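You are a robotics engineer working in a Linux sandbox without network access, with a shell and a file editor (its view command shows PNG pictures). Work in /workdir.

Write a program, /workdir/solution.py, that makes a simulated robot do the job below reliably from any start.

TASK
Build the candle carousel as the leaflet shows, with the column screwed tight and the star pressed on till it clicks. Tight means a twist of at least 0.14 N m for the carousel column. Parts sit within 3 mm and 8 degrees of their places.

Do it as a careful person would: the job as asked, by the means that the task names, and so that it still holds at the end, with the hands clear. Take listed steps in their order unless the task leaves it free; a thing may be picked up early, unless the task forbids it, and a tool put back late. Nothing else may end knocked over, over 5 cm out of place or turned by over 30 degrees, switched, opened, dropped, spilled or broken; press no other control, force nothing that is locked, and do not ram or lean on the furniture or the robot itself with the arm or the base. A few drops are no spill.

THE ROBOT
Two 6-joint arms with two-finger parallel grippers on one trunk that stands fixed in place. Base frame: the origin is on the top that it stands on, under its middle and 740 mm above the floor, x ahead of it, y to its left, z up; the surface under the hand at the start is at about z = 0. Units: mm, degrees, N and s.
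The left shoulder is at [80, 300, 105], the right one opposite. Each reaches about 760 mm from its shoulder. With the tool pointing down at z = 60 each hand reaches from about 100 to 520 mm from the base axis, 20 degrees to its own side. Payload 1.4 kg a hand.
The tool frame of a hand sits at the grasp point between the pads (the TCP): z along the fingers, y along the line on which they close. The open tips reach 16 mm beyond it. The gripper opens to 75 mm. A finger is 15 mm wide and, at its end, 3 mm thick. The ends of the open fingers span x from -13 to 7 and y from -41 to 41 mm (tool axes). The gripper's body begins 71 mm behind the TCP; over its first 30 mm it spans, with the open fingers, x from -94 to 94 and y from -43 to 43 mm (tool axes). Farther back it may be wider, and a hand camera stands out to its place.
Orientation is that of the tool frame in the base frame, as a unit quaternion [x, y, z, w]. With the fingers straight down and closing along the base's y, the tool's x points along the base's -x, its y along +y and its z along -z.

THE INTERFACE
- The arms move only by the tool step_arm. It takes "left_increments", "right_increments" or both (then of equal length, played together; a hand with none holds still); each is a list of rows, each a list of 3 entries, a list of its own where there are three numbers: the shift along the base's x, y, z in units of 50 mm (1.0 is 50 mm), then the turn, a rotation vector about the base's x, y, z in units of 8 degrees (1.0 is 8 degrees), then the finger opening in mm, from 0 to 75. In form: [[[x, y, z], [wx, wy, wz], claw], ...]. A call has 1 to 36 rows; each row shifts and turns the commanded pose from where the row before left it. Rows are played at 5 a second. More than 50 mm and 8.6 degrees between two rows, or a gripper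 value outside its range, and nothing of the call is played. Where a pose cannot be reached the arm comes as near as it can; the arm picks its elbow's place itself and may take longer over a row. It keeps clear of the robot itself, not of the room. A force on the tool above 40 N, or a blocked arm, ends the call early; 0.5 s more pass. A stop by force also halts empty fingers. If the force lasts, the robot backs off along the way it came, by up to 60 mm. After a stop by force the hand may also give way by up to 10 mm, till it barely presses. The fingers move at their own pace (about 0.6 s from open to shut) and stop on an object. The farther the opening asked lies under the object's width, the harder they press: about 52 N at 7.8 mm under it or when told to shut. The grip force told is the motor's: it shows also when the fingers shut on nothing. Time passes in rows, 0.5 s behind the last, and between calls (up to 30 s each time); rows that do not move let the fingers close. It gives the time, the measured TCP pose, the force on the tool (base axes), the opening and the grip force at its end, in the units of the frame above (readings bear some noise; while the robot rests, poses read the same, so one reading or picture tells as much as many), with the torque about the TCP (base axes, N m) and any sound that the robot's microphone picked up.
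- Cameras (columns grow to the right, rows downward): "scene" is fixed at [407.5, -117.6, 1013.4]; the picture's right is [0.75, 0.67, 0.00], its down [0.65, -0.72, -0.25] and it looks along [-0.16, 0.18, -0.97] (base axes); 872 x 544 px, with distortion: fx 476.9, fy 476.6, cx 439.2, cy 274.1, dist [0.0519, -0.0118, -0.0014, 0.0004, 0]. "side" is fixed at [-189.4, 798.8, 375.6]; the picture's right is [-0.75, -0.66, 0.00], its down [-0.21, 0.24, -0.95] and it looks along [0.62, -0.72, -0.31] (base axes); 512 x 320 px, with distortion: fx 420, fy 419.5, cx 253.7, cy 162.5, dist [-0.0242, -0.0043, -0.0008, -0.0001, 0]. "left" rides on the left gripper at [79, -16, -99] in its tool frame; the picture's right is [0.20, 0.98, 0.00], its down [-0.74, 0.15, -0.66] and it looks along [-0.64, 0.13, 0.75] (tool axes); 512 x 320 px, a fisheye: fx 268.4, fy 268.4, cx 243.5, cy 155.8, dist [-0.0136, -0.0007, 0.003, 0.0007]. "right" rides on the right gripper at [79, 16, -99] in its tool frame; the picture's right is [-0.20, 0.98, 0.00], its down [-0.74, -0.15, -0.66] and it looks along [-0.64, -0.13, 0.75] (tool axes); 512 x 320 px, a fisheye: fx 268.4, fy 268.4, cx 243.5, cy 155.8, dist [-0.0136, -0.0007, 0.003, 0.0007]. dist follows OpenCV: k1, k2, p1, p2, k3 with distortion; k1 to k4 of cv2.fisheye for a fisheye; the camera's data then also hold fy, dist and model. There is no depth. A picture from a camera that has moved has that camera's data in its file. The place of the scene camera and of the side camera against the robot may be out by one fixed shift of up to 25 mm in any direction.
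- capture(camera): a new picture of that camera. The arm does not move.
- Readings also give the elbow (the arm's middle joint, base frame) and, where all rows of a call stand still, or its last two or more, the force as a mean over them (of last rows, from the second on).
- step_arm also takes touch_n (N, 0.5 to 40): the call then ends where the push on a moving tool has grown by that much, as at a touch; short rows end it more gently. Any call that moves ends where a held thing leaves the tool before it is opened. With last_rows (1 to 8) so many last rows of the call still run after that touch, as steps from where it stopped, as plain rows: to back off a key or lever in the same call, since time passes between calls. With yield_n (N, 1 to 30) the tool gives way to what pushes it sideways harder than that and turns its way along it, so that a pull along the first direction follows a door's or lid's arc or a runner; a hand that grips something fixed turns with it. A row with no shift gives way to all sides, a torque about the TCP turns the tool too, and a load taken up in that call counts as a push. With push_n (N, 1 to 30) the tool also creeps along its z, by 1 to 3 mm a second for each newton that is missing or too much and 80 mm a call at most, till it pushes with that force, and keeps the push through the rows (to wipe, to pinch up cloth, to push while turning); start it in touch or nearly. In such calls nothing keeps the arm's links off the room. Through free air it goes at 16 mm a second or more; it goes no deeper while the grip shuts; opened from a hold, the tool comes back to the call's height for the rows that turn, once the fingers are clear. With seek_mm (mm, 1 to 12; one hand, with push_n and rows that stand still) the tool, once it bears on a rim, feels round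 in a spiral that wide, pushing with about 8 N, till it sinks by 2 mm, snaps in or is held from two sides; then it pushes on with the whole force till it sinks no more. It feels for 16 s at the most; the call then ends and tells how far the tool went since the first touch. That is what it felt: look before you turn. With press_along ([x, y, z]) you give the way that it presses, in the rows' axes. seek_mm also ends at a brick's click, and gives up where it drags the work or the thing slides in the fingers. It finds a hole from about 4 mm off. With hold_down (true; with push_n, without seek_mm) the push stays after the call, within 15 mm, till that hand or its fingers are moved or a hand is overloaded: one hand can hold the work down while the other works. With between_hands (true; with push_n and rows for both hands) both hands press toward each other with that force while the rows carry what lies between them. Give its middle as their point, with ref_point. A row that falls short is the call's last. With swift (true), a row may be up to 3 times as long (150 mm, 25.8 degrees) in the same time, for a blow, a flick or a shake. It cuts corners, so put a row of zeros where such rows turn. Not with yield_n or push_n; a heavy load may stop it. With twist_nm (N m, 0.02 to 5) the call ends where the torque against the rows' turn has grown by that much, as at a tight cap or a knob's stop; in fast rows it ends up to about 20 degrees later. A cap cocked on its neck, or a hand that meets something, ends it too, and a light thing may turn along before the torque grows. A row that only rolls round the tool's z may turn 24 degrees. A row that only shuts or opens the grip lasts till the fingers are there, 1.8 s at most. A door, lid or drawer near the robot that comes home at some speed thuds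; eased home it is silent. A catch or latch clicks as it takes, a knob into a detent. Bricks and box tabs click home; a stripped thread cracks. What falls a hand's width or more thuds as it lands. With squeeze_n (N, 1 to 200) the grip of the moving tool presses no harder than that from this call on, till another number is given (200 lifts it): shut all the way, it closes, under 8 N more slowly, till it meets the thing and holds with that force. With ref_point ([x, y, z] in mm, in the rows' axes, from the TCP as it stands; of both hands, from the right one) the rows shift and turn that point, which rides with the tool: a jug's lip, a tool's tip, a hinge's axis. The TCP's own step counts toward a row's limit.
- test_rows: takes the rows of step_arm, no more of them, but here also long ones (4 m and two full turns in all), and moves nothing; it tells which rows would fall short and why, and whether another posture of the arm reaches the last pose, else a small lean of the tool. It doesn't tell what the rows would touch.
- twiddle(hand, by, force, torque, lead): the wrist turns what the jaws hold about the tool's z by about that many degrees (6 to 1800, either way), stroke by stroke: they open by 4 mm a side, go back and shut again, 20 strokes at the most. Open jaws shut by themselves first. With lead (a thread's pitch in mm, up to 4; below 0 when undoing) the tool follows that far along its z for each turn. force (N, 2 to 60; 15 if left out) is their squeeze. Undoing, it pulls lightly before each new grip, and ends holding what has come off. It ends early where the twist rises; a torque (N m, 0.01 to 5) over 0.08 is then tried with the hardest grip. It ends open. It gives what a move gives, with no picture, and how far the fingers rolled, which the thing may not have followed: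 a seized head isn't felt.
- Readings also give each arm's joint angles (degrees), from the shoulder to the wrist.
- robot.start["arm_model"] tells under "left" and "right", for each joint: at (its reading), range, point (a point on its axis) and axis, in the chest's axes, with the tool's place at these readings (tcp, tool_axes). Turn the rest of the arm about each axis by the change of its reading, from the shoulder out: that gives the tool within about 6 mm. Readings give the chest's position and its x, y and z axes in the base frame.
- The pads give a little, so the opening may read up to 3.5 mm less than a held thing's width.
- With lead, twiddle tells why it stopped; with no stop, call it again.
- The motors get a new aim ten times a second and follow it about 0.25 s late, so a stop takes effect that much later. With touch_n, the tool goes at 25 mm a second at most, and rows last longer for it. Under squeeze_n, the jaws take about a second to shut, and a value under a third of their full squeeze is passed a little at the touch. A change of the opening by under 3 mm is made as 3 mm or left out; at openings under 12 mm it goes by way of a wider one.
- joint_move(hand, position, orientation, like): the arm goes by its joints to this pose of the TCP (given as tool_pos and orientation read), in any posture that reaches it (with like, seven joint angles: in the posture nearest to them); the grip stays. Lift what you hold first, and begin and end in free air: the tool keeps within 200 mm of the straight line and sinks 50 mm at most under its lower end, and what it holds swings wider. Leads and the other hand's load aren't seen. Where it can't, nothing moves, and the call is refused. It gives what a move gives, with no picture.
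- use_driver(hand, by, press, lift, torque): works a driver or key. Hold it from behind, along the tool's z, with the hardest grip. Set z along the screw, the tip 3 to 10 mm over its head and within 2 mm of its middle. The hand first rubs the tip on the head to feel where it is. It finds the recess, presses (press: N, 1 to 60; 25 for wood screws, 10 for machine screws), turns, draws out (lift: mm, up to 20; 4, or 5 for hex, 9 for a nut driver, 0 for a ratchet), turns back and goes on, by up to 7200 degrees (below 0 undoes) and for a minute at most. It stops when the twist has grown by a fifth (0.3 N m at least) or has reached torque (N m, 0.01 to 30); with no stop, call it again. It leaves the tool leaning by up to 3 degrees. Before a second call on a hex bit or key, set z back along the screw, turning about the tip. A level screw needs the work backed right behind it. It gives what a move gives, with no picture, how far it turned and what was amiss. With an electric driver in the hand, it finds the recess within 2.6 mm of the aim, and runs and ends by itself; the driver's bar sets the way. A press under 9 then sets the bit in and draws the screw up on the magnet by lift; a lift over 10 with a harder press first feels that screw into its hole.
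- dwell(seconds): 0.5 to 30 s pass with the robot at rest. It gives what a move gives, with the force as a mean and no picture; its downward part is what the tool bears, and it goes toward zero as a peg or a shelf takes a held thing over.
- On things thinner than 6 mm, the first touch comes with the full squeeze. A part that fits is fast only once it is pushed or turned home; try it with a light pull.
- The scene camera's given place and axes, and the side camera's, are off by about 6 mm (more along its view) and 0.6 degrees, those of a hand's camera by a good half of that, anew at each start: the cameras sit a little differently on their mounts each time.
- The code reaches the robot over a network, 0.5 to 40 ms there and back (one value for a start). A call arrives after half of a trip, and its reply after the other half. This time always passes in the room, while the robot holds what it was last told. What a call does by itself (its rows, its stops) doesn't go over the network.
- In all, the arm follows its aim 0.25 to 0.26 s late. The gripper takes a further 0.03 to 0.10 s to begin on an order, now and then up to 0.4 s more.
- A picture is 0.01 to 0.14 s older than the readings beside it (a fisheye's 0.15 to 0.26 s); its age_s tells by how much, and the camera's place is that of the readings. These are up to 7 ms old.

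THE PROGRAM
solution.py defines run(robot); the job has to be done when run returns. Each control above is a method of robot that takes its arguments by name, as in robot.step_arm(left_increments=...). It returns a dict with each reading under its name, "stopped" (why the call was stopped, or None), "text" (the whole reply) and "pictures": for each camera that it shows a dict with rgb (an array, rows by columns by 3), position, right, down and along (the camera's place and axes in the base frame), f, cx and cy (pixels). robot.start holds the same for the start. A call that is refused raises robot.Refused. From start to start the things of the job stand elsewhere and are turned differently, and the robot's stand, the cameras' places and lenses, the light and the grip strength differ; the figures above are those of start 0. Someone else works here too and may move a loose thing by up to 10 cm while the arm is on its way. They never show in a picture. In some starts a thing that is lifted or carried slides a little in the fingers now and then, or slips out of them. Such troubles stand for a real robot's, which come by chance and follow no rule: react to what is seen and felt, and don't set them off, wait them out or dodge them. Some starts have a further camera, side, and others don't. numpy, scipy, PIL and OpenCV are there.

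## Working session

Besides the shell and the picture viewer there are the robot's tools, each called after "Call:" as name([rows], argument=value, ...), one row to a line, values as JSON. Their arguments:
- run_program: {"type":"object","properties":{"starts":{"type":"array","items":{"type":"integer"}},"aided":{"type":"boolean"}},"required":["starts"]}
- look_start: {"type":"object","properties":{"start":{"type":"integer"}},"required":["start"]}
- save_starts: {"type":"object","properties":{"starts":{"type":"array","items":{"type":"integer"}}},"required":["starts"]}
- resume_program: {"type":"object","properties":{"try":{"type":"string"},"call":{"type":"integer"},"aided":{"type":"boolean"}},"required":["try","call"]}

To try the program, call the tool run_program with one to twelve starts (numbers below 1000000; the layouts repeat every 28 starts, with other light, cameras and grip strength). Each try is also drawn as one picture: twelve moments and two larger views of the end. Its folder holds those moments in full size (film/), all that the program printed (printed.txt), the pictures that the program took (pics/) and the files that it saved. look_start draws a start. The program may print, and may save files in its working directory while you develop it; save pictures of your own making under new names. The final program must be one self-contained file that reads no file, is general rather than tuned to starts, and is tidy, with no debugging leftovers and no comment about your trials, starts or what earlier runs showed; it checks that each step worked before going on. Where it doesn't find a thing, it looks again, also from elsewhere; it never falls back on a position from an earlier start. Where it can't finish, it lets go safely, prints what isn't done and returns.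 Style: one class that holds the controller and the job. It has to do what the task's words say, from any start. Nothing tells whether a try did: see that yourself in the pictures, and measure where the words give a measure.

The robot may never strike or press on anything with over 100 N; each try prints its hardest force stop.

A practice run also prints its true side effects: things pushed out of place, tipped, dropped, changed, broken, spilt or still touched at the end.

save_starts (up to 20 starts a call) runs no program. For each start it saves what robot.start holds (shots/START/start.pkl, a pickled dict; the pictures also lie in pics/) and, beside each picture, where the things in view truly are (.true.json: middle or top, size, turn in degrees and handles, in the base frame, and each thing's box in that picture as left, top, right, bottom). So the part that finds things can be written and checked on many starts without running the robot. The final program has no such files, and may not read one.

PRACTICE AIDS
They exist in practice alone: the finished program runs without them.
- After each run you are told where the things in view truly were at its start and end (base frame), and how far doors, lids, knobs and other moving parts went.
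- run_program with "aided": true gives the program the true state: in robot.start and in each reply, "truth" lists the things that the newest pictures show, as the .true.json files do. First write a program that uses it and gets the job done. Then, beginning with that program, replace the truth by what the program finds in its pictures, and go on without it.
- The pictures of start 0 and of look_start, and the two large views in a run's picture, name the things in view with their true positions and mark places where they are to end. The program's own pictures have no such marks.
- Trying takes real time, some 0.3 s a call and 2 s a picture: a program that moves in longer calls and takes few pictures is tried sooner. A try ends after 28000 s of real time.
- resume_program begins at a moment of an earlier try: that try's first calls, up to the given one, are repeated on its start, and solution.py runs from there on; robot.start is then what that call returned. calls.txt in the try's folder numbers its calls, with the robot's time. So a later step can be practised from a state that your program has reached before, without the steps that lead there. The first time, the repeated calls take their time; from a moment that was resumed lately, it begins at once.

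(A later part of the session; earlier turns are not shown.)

Call:
run_program(starts=[2028,2029,2030,2031,2032,2033,2034,2035,2036,2037,2038,2039], aided=false)

```text
start 2028: the program ran to its end; ended at 1275 s after 749 calls; force stops 0; side effects: none; picture: runs/053_start2028/film.png
truly, at the start (base frame, mm): carousel dish middle [327.0, 92.0, 21.0], turned -89.0 degrees; short red candle middle [249.0, 406.0, 51.0], turned -89.0 degrees; short red candle middle [250.0, 362.0, 51.0], turned -89.0 degrees; short red candle middle [251.0, 318.0, 51.0], turned -89.0 degrees; short red candle middle [252.0, 274.0, 51.0], turned -89.0 degrees; bell yoke middle [184.0, -26.0, 23.0], turned 98.0 degrees; chime bell middle [180.0, -221.0, 19.0], turned 84.0 degrees; chime bell middle [212.0, -298.0, 20.0], turned 41.0 degrees; carousel collar middle [334.0, 414.0, 19.0], turned 95.0 degrees; vane wheel middle [427.0, -175.0, 20.0], turned 166.0 degrees; carousel column middle [421.0, -51.0, 97.0], turned -89.0 degrees; top star middle [441.0, 225.0, 15.0], turned -12.0 degrees; candle rack middle [251.0, 340.0, 18.0], turned -89.0 degrees; carousel leaflet middle [598.0, 342.0, 133.0], turned -92.0 degrees; blue prep board middle [327.0, 92.0, 4.0], turned -89.0 degrees
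truly, at the end (base frame, mm): carousel dish middle [327.0, 92.0, 21.0], turned -89.0 degrees; short red candle middle [283.0, 136.0, 54.0], turned -179.0 degrees; short red candle middle [284.0, 48.0, 54.0], turned 105.0 degrees; short red candle middle [370.0, 137.0, 54.0], turned -44.0 degrees; short red candle middle [372.0, 49.0, 54.0], turned -123.0 degrees; bell yoke middle [328.0, 92.0, 137.0], turned 89.0 degrees; chime bell middle [327.0, 42.0, 141.0], turned -166.0 degrees; chime bell middle [327.0, 142.0, 141.0], turned 116.0 degrees; carousel collar middle [328.0, 92.0, 153.0], turned 35.0 degrees; vane wheel middle [328.0, 92.0, 176.0], turned -178.0 degrees; carousel column middle [327.0, 92.0, 111.0], turned -57.0 degrees; top star middle [327.0, 92.0, 215.0], turned 92.0 degrees; candle rack middle [251.0, 340.0, 18.0], turned -88.0 degrees; blue prep board middle [327.0, 92.0, 4.0], turned -89.0 degrees; carousel leaflet middle [598.0, 342.0, 133.0], turned -92.0 degrees
The carousel is built.

start 2029: the program ran to its end; ended at 1325 s after 838 calls; force stops 0; side effects: none; picture: runs/053_start2029/film.png
truly, at the start (base frame, mm): carousel dish middle [340.0, 100.0, 21.0], turned -90.0 degrees; short red candle middle [270.0, 416.0, 51.0], turned -90.0 degrees; short red candle middle [270.0, 372.0, 51.0], turned -90.0 degrees; short red candle middle [270.0, 328.0, 51.0], turned -90.0 degrees; short red candle middle [270.0, 284.0, 51.0], turned -90.0 degrees; bell yoke middle [181.0, -117.0, 20.0], turned -75.0 degrees; chime bell middle [461.0, -113.0, 20.0], turned 57.0 degrees; chime bell middle [347.0, -151.0, 20.0], turned -104.0 degrees; carousel collar middle [324.0, 395.0, 19.0], turned 113.0 degrees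; vane wheel middle [479.0, -238.0, 20.0], turned -116.0 degrees; carousel column middle [430.0, -45.0, 97.0], turned -90.0 degrees; top star middle [429.0, 428.0, 15.0], turned -166.0 degrees; candle rack middle [270.0, 350.0, 18.0], turned -90.0 degrees; carousel leaflet middle [606.0, 348.0, 133.0], turned -91.0 degrees; blue prep board middle [340.0, 100.0, 4.0], turned -90.0 degrees
truly, at the end (base frame, mm): carousel dish middle [341.0, 101.0, 21.0], turned -90.0 degrees; short red candle middle [297.0, 145.0, 54.0], turned -177.0 degrees; short red candle middle [297.0, 57.0, 54.0], turned 103.0 degrees; short red candle middle [384.0, 145.0, 54.0], turned -87.0 degrees; short red candle middle [385.0, 57.0, 54.0], turned -127.0 degrees; bell yoke middle [341.0, 101.0, 137.0], turned 0.0 degrees; chime bell middle [391.0, 101.0, 141.0], turned 12.0 degrees; chime bell middle [292.0, 101.0, 141.0], turned -90.0 degrees; carousel collar middle [341.0, 100.0, 153.0], turned 66.0 degrees; vane wheel middle [341.0, 101.0, 176.0], turned -90.0 degrees; carousel column middle [341.0, 101.0, 111.0], turned -57.0 degrees; top star middle [341.0, 101.0, 215.0], turned -1.0 degrees; candle rack middle [270.0, 349.0, 18.0], turned -90.0 degrees; blue prep board middle [340.0, 100.0, 4.0], turned -90.0 degrees; carousel leaflet middle [606.0, 348.0, 133.0], turned -91.0 degrees
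The carousel is built.

start 2030: the program ran to its end; ended at 1163 s after 709 calls; force stops 0; side effects: none; picture: runs/053_start2030/film.png
truly, at the start (base frame, mm): carousel dish middle [338.0, 39.0, 21.0], turned 99.0 degrees; short red candle middle [263.0, 336.0, 51.0], turned -91.0 degrees; short red candle middle [262.0, 292.0, 51.0], turned -91.0 degrees; short red candle middle [261.0, 248.0, 51.0], turned -91.0 degrees; short red candle middle [259.0, 204.0, 51.0], turned -91.0 degrees; bell yoke middle [182.0, -203.0, 23.0], turned 28.0 degrees; chime bell middle [180.0, -32.0, 20.0], turned 47.0 degrees; chime bell middle [232.0, -277.0, 20.0], turned -25.0 degrees; carousel collar middle [443.0, 373.0, 19.0], turned -79.0 degrees; vane wheel middle [412.0, -241.0, 20.0], turned -148.0 degrees; carousel column middle [411.0, -129.0, 97.0], turned -91.0 degrees; top star middle [386.0, 273.0, 15.0], turned 151.0 degrees; candle rack middle [261.0, 270.0, 18.0], turned -91.0 degrees; carousel leaflet middle [588.0, 200.0, 133.0], turned -90.0 degrees; blue prep board middle [325.0, 18.0, 4.0], turned -91.0 degrees
truly, at the end (base frame, mm): carousel dish middle [339.0, 39.0, 21.0], turned 99.0 degrees; short red candle middle [288.0, 75.0, 54.0], turned -156.0 degrees; short red candle middle [375.0, 89.0, 54.0], turned -51.0 degrees; short red candle middle [302.0, -11.0, 54.0], turned -111.0 degrees; short red candle middle [389.0, 2.0, 54.0], turned -96.0 degrees; bell yoke middle [339.0, 38.0, 137.0], turned 99.0 degrees; chime bell middle [331.0, 87.0, 141.0], turned 87.0 degrees; chime bell middle [347.0, -12.0, 141.0], turned 60.0 degrees; carousel collar middle [339.0, 39.0, 153.0], turned -129.0 degrees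; vane wheel middle [339.0, 38.0, 176.0], turned -127.0 degrees; carousel column middle [339.0, 39.0, 111.0], turned -100.0 degrees; top star middle [339.0, 39.0, 215.0], turned 98.0 degrees; candle rack middle [261.0, 269.0, 18.0], turned -92.0 degrees; carousel leaflet middle [588.0, 200.0, 133.0], turned -90.0 degrees; blue prep board middle [325.0, 18.0, 4.0], turned -91.0 degrees
The carousel is built.

start 2031: the program ran to its end; ended at 1398 s after 842 calls; force stops 0; side effects: none; picture: runs/053_start2031/film.png
truly, at the start (base frame, mm): carousel dish middle [336.0, 108.0, 21.0], turned -90.0 degrees; short red candle middle [266.0, 423.0, 51.0], turned -90.0 degrees; short red candle middle [266.0, 379.0, 51.0], turned -90.0 degrees; short red candle middle [266.0, 335.0, 51.0], turned -90.0 degrees; short red candle middle [266.0, 291.0, 51.0], turned -90.0 degrees; bell yoke middle [291.0, -79.0, 23.0], turned 76.0 degrees; chime bell middle [193.0, -110.0, 20.0], turned 57.0 degrees; chime bell middle [235.0, -289.0, 20.0], turned 124.0 degrees; carousel collar middle [352.0, 287.0, 19.0], turned 80.0 degrees; vane wheel middle [483.0, -166.0, 20.0], turned -102.0 degrees; carousel column middle [427.0, -37.0, 97.0], turned -90.0 degrees; top star middle [355.0, 344.0, 15.0], turned -28.0 degrees; candle rack middle [266.0, 357.0, 18.0], turned -90.0 degrees; carousel leaflet middle [600.0, 235.0, 133.0], turned -90.0 degrees; blue prep board middle [336.0, 108.0, 4.0], turned -90.0 degrees
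truly, at the end (base frame, mm): carousel dish middle [337.0, 109.0, 21.0], turned -91.0 degrees; short red candle middle [293.0, 153.0, 54.0], turned -153.0 degrees; short red candle middle [292.0, 66.0, 54.0], turned -152.0 degrees; short red candle middle [381.0, 152.0, 54.0], turned -172.0 degrees; short red candle middle [380.0, 65.0, 54.0], turned -124.0 degrees; bell yoke middle [337.0, 109.0, 137.0], turned -180.0 degrees; chime bell middle [388.0, 110.0, 141.0], turned 133.0 degrees; chime bell middle [288.0, 109.0, 141.0], turned 167.0 degrees; carousel collar middle [337.0, 108.0, 153.0], turned 79.0 degrees; vane wheel middle [337.0, 110.0, 176.0], turned -45.0 degrees; carousel column middle [337.0, 109.0, 111.0], turned -67.0 degrees; top star middle [337.0, 109.0, 215.0], turned 179.0 degrees; candle rack middle [267.0, 357.0, 18.0], turned -89.0 degrees; blue prep board middle [336.0, 108.0, 4.0], turned -90.0 degrees
yoke: the left hand was held up: stopped in row 8 (left hand): the held thing left the tool; the commanded pose is now the measured one
The carousel is built.

start 2032: the program ran to its end; ended at 1165 s after 711 calls; force stops 0; side effects: none; picture: runs/053_start2032/film.png
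truly, at the start (base frame, mm): carousel dish middle [340.0, 100.0, 21.0], turned -90.0 degrees; short red candle middle [270.0, 416.0, 51.0], turned -90.0 degrees; short red candle middle [270.0, 372.0, 51.0], turned -90.0 degrees; short red candle middle [270.0, 328.0, 51.0], turned -90.0 degrees; short red candle middle [270.0, 284.0, 51.0], turned -90.0 degrees; bell yoke middle [309.0, -116.0, 23.0], turned -89.0 degrees; chime bell middle [202.0, -200.0, 20.0], turned 5.0 degrees; chime bell middle [329.0, -264.0, 20.0], turned 75.0 degrees; carousel collar middle [442.0, 457.0, 19.0], turned -68.0 degrees; vane wheel middle [447.0, -191.0, 20.0], turned 114.0 degrees; carousel column middle [430.0, -45.0, 97.0], turned -90.0 degrees; top star middle [372.0, 311.0, 15.0], turned 40.0 degrees; candle rack middle [270.0, 350.0, 18.0], turned -90.0 degrees; carousel leaflet middle [599.0, 311.0, 133.0], turned -90.0 degrees; blue prep board middle [340.0, 100.0, 4.0], turned -90.0 degrees; grey prep board middle [205.0, 100.0, -231.0], turned -90.0 degrees
truly, at the end (base frame, mm): carousel dish middle [341.0, 101.0, 21.0], turned -90.0 degrees; short red candle middle [296.0, 144.0, 54.0], turned -165.0 degrees; short red candle middle [297.0, 57.0, 54.0], turned 104.0 degrees; short red candle middle [384.0, 145.0, 54.0], turned -45.0 degrees; short red candle middle [385.0, 57.0, 54.0], turned -118.0 degrees; bell yoke middle [341.0, 100.0, 137.0], turned -91.0 degrees; chime bell middle [342.0, 150.0, 141.0], turned 51.0 degrees; chime bell middle [341.0, 50.0, 141.0], turned 148.0 degrees; carousel collar middle [341.0, 100.0, 153.0], turned -109.0 degrees; vane wheel middle [341.0, 100.0, 176.0], turned 134.0 degrees; carousel column middle [341.0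, 101.0, 111.0], turned -62.0 degrees; top star middle [341.0, 101.0, 215.0], turned 91.0 degrees; candle rack middle [269.0, 349.0, 18.0], turned -90.0 degrees; blue prep board middle [340.0, 100.0, 4.0], turned -90.0 degrees; carousel leaflet middle [599.0, 311.0, 133.0], turned -90.0 degrees
bell 2: the bell 2 is not where it was
The carousel is built.

start 2033: the program ran to its end; ended at 1198 s after 736 calls; force stops 0; side effects: none; picture: runs/053_start2033/film.png
truly, at the start (base frame, mm): carousel dish middle [340.0, 0.0, 21.0], turned -90.0 degrees; short red candle middle [270.0, 316.0, 51.0], turned -90.0 degrees; short red candle middle [270.0, 272.0, 51.0], turned -90.0 degrees; short red candle middle [270.0, 228.0, 51.0], turned -90.0 degrees; short red candle middle [270.0, 184.0, 51.0], turned -90.0 degrees; bell yoke middle [304.0, -211.0, 23.0], turned -107.0 degrees; chime bell middle [214.0, -360.0, 20.0], turned -13.0 degrees; chime bell middle [314.0, -372.0, 20.0], turned 116.0 degrees; carousel collar middle [451.0, 135.0, 19.0], turned -134.0 degrees; vane wheel middle [421.0, -235.0, 20.0], turned 178.0 degrees; carousel column middle [430.0, -145.0, 97.0], turned -90.0 degrees; top star middle [372.0, 386.0, 15.0], turned -102.0 degrees; candle rack middle [270.0, 250.0, 18.0], turned -90.0 degrees; carousel leaflet middle [591.0, 217.0, 133.0], turned -90.0 degrees; blue prep board middle [340.0, 0.0, 4.0], turned -90.0 degrees
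truly, at the end (base frame, mm): carousel dish middle [341.0, 0.0, 21.0], turned -90.0 degrees; short red candle middle [297.0, 44.0, 54.0], turned -103.0 degrees; short red candle middle [384.0, 43.0, 54.0], turned -43.0 degrees; short red candle middle [297.0, -44.0, 54.0], turned -104.0 degrees; short red candle middle [384.0, -45.0, 54.0], turned -90.0 degrees; bell yoke middle [341.0, -1.0, 137.0], turned -90.0 degrees; chime bell middle [341.0, 49.0, 141.0], turned 152.0 degrees; chime bell middle [340.0, -51.0, 141.0], turned -169.0 degrees; carousel collar middle [341.0, 0.0, 153.0], turned -161.0 degrees; vane wheel middle [340.0, 0.0, 176.0], turned -136.0 degrees; carousel column middle [341.0, 0.0, 111.0], turned -92.0 degrees; top star middle [341.0, 0.0, 215.0], turned 89.0 degrees; candle rack middle [269.0, 250.0, 18.0], turned -90.0 degrees; carousel leaflet middle [591.0, 217.0, 133.0], turned -90.0 degrees
The carousel is built.

start 2034: the program ran to its end; ended at 1263 s after 777 calls; force stops 0; side effects: none; picture: runs/053_start2034/film.png
truly, at the start (base frame, mm): carousel dish middle [365.0, 36.0, 21.0], turned 163.0 degrees; short red candle middle [270.0, 316.0, 51.0], turned -90.0 degrees; short red candle middle [270.0, 272.0, 51.0], turned -90.0 degrees; short red candle middle [270.0, 228.0, 51.0], turned -90.0 degrees; short red candle middle [270.0, 184.0, 51.0], turned -90.0 degrees; bell yoke middle [219.0, -228.0, 23.0], turned 113.0 degrees; chime bell middle [203.0, -411.0, 17.0], turned 167.0 degrees; chime bell middle [291.0, -346.0, 20.0], turned -178.0 degrees; carousel collar middle [467.0, 166.0, 19.0], turned -82.0 degrees; vane wheel middle [439.0, -287.0, 20.0], turned -176.0 degrees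; carousel column middle [430.0, -145.0, 97.0], turned -90.0 degrees; top star middle [451.0, 299.0, 15.0], turned -54.0 degrees; candle rack middle [270.0, 250.0, 18.0], turned -90.0 degrees; carousel leaflet middle [597.0, 181.0, 133.0], turned -92.0 degrees; blue prep board middle [340.0, 0.0, 4.0], turned -90.0 degrees
truly, at the end (base frame, mm): carousel dish middle [366.0, 36.0, 21.0], turned 162.0 degrees; short red candle middle [337.0, 91.0, 54.0], turned -166.0 degrees; short red candle middle [311.0, 7.0, 54.0], turned -110.0 degrees; short red candle middle [420.0, 64.0, 54.0], turned -62.0 degrees; short red candle middle [395.0, -19.0, 54.0], turned -105.0 degrees; bell yoke middle [366.0, 35.0, 137.0], turned 162.0 degrees; chime bell middle [414.0, 20.0, 141.0], turned -17.0 degrees; chime bell middle [318.0, 50.0, 141.0], turned -128.0 degrees; carousel collar middle [366.0, 35.0, 153.0], turned -101.0 degrees; vane wheel middle [366.0, 36.0, 176.0], turned -108.0 degrees; carousel column middle [366.0, 36.0, 111.0], turned -75.0 degrees; top star middle [366.0, 36.0, 215.0], turned 163.0 degrees; candle rack middle [269.0, 250.0, 18.0], turned -90.0 degrees
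The carousel is built.

start 2035: the program ran to its end; ended at 1283 s after 765 calls; force stops 0; side effects: none; picture: runs/053_start2035/film.png
truly, at the start (base frame, mm): carousel dish middle [349.0, 183.0, 21.0], turned 10.0 degrees; short red candle middle [247.0, 492.0, 51.0], turned -89.0 degrees; short red candle middle [248.0, 448.0, 51.0], turned -89.0 degrees; short red candle middle [248.0, 404.0, 51.0], turned -89.0 degrees; short red candle middle [249.0, 360.0, 51.0], turned -89.0 degrees; bell yoke middle [180.0, 60.0, 23.0], turned -75.0 degrees; chime bell middle [197.0, -234.0, 18.0], turned 70.0 degrees; chime bell middle [306.0, -89.0, 20.0], turned -10.0 degrees; carousel collar middle [440.0, 421.0, 19.0], turned 103.0 degrees; vane wheel middle [197.0, -110.0, 20.0], turned -7.0 degrees; carousel column middle [414.0, 33.0, 97.0], turned -89.0 degrees; top star middle [351.0, 378.0, 15.0], turned 136.0 degrees; blue prep board middle [322.0, 177.0, 4.0], turned -89.0 degrees; carousel leaflet middle [603.0, 286.0, 133.0], turned -90.0 degrees; candle rack middle [248.0, 426.0, 18.0], turned -89.0 degrees
truly, at the end (base frame, mm): carousel dish middle [349.0, 185.0, 21.0], turned 9.0 degrees; short red candle middle [299.0, 221.0, 54.0], turned -171.0 degrees; short red candle middle [312.0, 134.0, 54.0], turned 115.0 degrees; short red candle middle [385.0, 234.0, 54.0], turned -156.0 degrees; short red candle middle [399.0, 148.0, 54.0], turned 175.0 degrees; bell yoke middle [349.0, 184.0, 137.0], turned 8.0 degrees; chime bell middle [299.0, 177.0, 141.0], turned 133.0 degrees; chime bell middle [398.0, 191.0, 141.0], turned 46.0 degrees; carousel collar middle [349.0, 185.0, 153.0], turned 68.0 degrees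; vane wheel middle [349.0, 184.0, 176.0], turned 53.0 degrees; carousel column middle [349.0, 185.0, 111.0], turned -80.0 degrees; top star middle [349.0, 185.0, 215.0], turned 8.0 degrees; candle rack middle [248.0, 425.0, 18.0], turned -89.0 degrees; blue prep board middle [322.0, 177.0, 4.0], turned -89.0 degrees; carousel leaflet middle [603.0, 286.0, 133.0], turned -90.0 degrees
The carousel is built.

start 2036: the program ran to its end; ended at 1243 s after 741 calls; force stops 0; side effects: none; picture: runs/053_start2036/film.png
truly, at the start (base frame, mm): carousel dish middle [328.0, 123.0, 21.0], turned 96.0 degrees; short red candle middle [245.0, 429.0, 51.0], turned -90.0 degrees; short red candle middle [245.0, 385.0, 51.0], turned -90.0 degrees; short red candle middle [245.0, 341.0, 51.0], turned -90.0 degrees; short red candle middle [245.0, 297.0, 51.0], turned -90.0 degrees; bell yoke middle [254.0, -84.0, 23.0], turned 136.0 degrees; chime bell middle [191.0, -192.0, 20.0], turned -104.0 degrees; chime bell middle [404.0, -265.0, 20.0], turned 131.0 degrees; carousel collar middle [325.0, 403.0, 19.0], turned -74.0 degrees; vane wheel middle [296.0, -260.0, 20.0], turned -178.0 degrees; carousel column middle [406.0, -32.0, 97.0], turned -90.0 degrees; top star middle [372.0, 378.0, 15.0], turned -147.0 degrees; candle rack middle [245.0, 363.0, 18.0], turned -90.0 degrees; carousel leaflet middle [588.0, 370.0, 133.0], turned -92.0 degrees; blue prep board middle [316.0, 113.0, 4.0], turned -90.0 degrees
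truly, at the end (base frame, mm): carousel dish middle [328.0, 124.0, 21.0], turned 96.0 degrees; short red candle middle [280.0, 163.0, 54.0], turned -176.0 degrees; short red candle middle [289.0, 76.0, 54.0], turned 111.0 degrees; short red candle middle [367.0, 172.0, 54.0], turned -40.0 degrees; short red candle middle [376.0, 84.0, 54.0], turned -117.0 degrees; bell yoke middle [328.0, 124.0, 137.0], turned -175.0 degrees; chime bell middle [379.0, 128.0, 141.0], turned -25.0 degrees; chime bell middle [279.0, 120.0, 141.0], turned -165.0 degrees; carousel collar middle [329.0, 124.0, 153.0], turned -142.0 degrees; vane wheel middle [328.0, 123.0, 176.0], turned -130.0 degrees; carousel column middle [328.0, 124.0, 111.0], turned -84.0 degrees; top star middle [328.0, 124.0, 215.0], turned 6.0 degrees; candle rack middle [244.0, 362.0, 18.0], turned -90.0 degrees; blue prep board middle [316.0, 113.0, 4.0], turned -90.0 degrees; carousel leaflet middle [588.0, 370.0, 133.0], turned -92.0 degrees
The carousel is built.

start 2037: the program ran to its end; ended at 1317 s after 791 calls; force stops 0; side effects: none; picture: runs/053_start2037/film.png
truly, at the start (base frame, mm): carousel dish middle [340.0, 0.0, 21.0], turned -90.0 degrees; short red candle middle [270.0, 316.0, 51.0], turned -90.0 degrees; short red candle middle [270.0, 272.0, 51.0], turned -90.0 degrees; short red candle middle [270.0, 228.0, 51.0], turned -90.0 degrees; short red candle middle [270.0, 184.0, 51.0], turned -90.0 degrees; bell yoke middle [191.0, -237.0, 23.0], turned -87.0 degrees; chime bell middle [286.0, -238.0, 20.0], turned -139.0 degrees; chime bell middle [290.0, -408.0, 18.0], turned 18.0 degrees; carousel collar middle [388.0, 131.0, 19.0], turned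 -154.0 degrees; vane wheel middle [456.0, -324.0, 20.0], turned -106.0 degrees; carousel column middle [430.0, -145.0, 97.0], turned -90.0 degrees; top star middle [422.0, 172.0, 15.0], turned -166.0 degrees; candle rack middle [270.0, 250.0, 18.0], turned -90.0 degrees; carousel leaflet middle [592.0, 220.0, 133.0], turned -91.0 degrees; blue prep board middle [340.0, 0.0, 4.0], turned -90.0 degrees
truly, at the end (base frame, mm): carousel dish middle [340.0, 0.0, 21.0], turned -91.0 degrees; short red candle middle [297.0, 44.0, 54.0], turned -107.0 degrees; short red candle middle [384.0, 43.0, 54.0], turned -43.0 degrees; short red candle middle [296.0, -43.0, 54.0], turned -90.0 degrees; short red candle middle [384.0, -45.0, 54.0], turned -91.0 degrees; bell yoke middle [340.0, 0.0, 137.0], turned -92.0 degrees; chime bell middle [342.0, 50.0, 141.0], turned -108.0 degrees; chime bell middle [339.0, -50.0, 141.0], turned 122.0 degrees; carousel collar middle [340.0, -1.0, 153.0], turned -142.0 degrees; vane wheel middle [341.0, 0.0, 176.0], turned -46.0 degrees; carousel column middle [340.0, 0.0, 111.0], turned -74.0 degrees; top star middle [340.0, 0.0, 215.0], turned 89.0 degrees; candle rack middle [268.0, 249.0, 18.0], turned -91.0 degrees; carousel leaflet middle [592.0, 220.0, 133.0], turned -91.0 degrees
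collar: the collar is not where it was
The carousel is built.

start 2038: the program ran to its end; ended at 1239 s after 753 calls; force stops 0; side effects: none; picture: runs/053_start2038/film.png
truly, at the start (base frame, mm): carousel dish middle [340.0, 100.0, 21.0], turned -90.0 degrees; short red candle middle [270.0, 416.0, 51.0], turned -90.0 degrees; short red candle middle [270.0, 372.0, 51.0], turned -90.0 degrees; short red candle middle [270.0, 328.0, 51.0], turned -90.0 degrees; short red candle middle [270.0, 284.0, 51.0], turned -90.0 degrees; bell yoke middle [238.0, -126.0, 23.0], turned -70.0 degrees; chime bell middle [314.0, -270.0, 20.0], turned -112.0 degrees; chime bell middle [393.0, -279.0, 20.0], turned 138.0 degrees; carousel collar middle [375.0, 381.0, 19.0], turned 83.0 degrees; vane wheel middle [410.0, -170.0, 20.0], turned -90.0 degrees; carousel column middle [430.0, -45.0, 97.0], turned -90.0 degrees; top star middle [451.0, 310.0, 15.0], turned 36.0 degrees; candle rack middle [270.0, 350.0, 18.0], turned -90.0 degrees; carousel leaflet middle [593.0, 324.0, 133.0], turned -89.0 degrees; blue prep board middle [340.0, 100.0, 4.0], turned -90.0 degrees
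truly, at the end (base frame, mm): carousel dish middle [340.0, 101.0, 21.0], turned -91.0 degrees; short red candle middle [297.0, 145.0, 54.0], turned -172.0 degrees; short red candle middle [296.0, 58.0, 54.0], turned 105.0 degrees; short red candle middle [384.0, 144.0, 54.0], turned -47.0 degrees; short red candle middle [383.0, 57.0, 54.0], turned -107.0 degrees; bell yoke middle [341.0, 101.0, 137.0], turned -91.0 degrees; chime bell middle [341.0, 150.0, 141.0], turned -67.0 degrees; chime bell middle [340.0, 51.0, 141.0], turned -164.0 degrees; carousel collar middle [340.0, 100.0, 153.0], turned 50.0 degrees; vane wheel middle [340.0, 101.0, 176.0], turned -90.0 degrees; carousel column middle [340.0, 101.0, 111.0], turned -81.0 degrees; top star middle [340.0, 101.0, 215.0], turned 89.0 degrees; candle rack middle [271.0, 350.0, 18.0], turned -89.0 degrees; blue prep board middle [340.0, 100.0, 4.0], turned -90.0 degrees; carousel leaflet middle [593.0, 324.0, 133.0], turned -89.0 degrees
star: the star needs another grip
The carousel is built.

start 2039: the program ran to its end; ended at 1162 s after 727 calls; force stops 0; side effects: none; picture: runs/053_start2039/film.png
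truly, at the start (base frame, mm): carousel dish middle [333.0, 0.0, 21.0], turned -90.0 degrees; short red candle middle [265.0, 316.0, 51.0], turned -90.0 degrees; short red candle middle [265.0, 272.0, 51.0], turned -90.0 degrees; short red candle middle [265.0, 228.0, 51.0], turned -90.0 degrees; short red candle middle [264.0, 184.0, 51.0], turned -90.0 degrees; bell yoke middle [221.0, -172.0, 23.0], turned 150.0 degrees; chime bell middle [298.0, -310.0, 20.0], turned 21.0 degrees; chime bell middle [234.0, -383.0, 20.0], turned -110.0 degrees; carousel collar middle [427.0, 356.0, 19.0], turned -135.0 degrees; vane wheel middle [469.0, -307.0, 20.0], turned 155.0 degrees; carousel column middle [423.0, -145.0, 97.0], turned -90.0 degrees; top star middle [414.0, 134.0, 15.0], turned 116.0 degrees; candle rack middle [265.0, 250.0, 18.0], turned -90.0 degrees; carousel leaflet middle [598.0, 174.0, 133.0], turned -92.0 degrees; blue prep board middle [333.0, 0.0, 4.0], turned -90.0 degrees
truly, at the end (base frame, mm): carousel dish middle [334.0, 0.0, 21.0], turned -91.0 degrees; short red candle middle [291.0, 44.0, 54.0], turned -167.0 degrees; short red candle middle [378.0, 43.0, 54.0], turned -47.0 degrees; short red candle middle [290.0, -44.0, 54.0], turned -121.0 degrees; short red candle middle [377.0, -45.0, 54.0], turned -92.0 degrees; bell yoke middle [334.0, 0.0, 137.0], turned 88.0 degrees; chime bell middle [332.0, -50.0, 141.0], turned 110.0 degrees; chime bell middle [336.0, 50.0, 141.0], turned 13.0 degrees; carousel collar middle [334.0, -1.0, 153.0], turned 150.0 degrees; vane wheel middle [334.0, 0.0, 176.0], turned -136.0 degrees; carousel column middle [334.0, 0.0, 111.0], turned -92.0 degrees; top star middle [334.0, 0.0, 215.0],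 turned 88.0 degrees; candle rack middle [265.0, 249.0, 18.0], turned -90.0 degrees; carousel leaflet middle [598.0, 174.0, 133.0], turned -92.0 degrees
The carousel is built.
```

```bash
cd /workdir && md5sum solution.py tmp/solution_v4.py
```

```text
0456d6d7d5324270d41749f609150440  solution.py
0456d6d7d5324270d41749f609150440  tmp/solution_v4.py
```

View /workdir/runs/053_start2031/film.png

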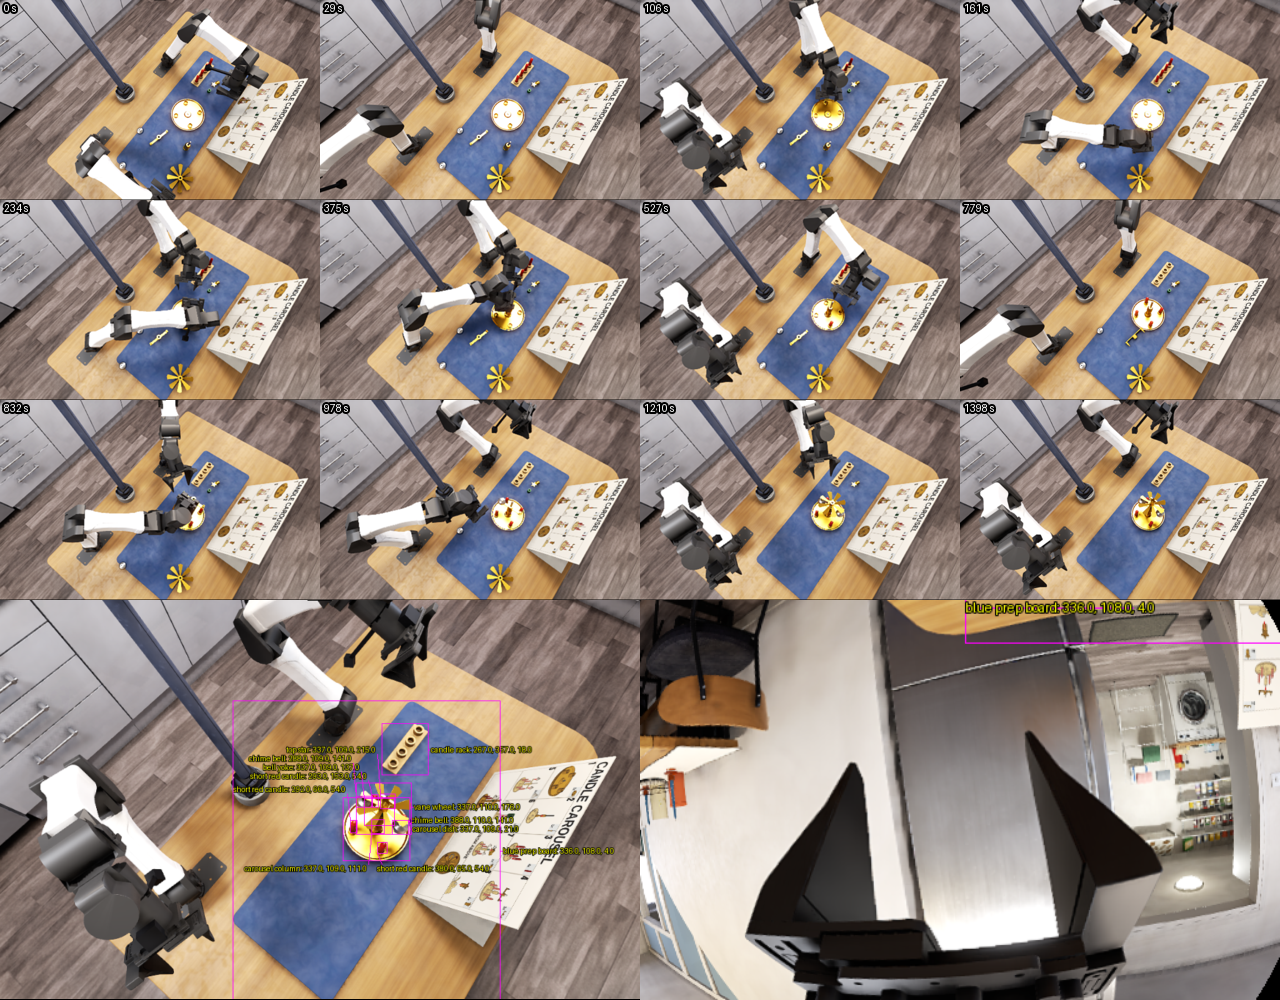

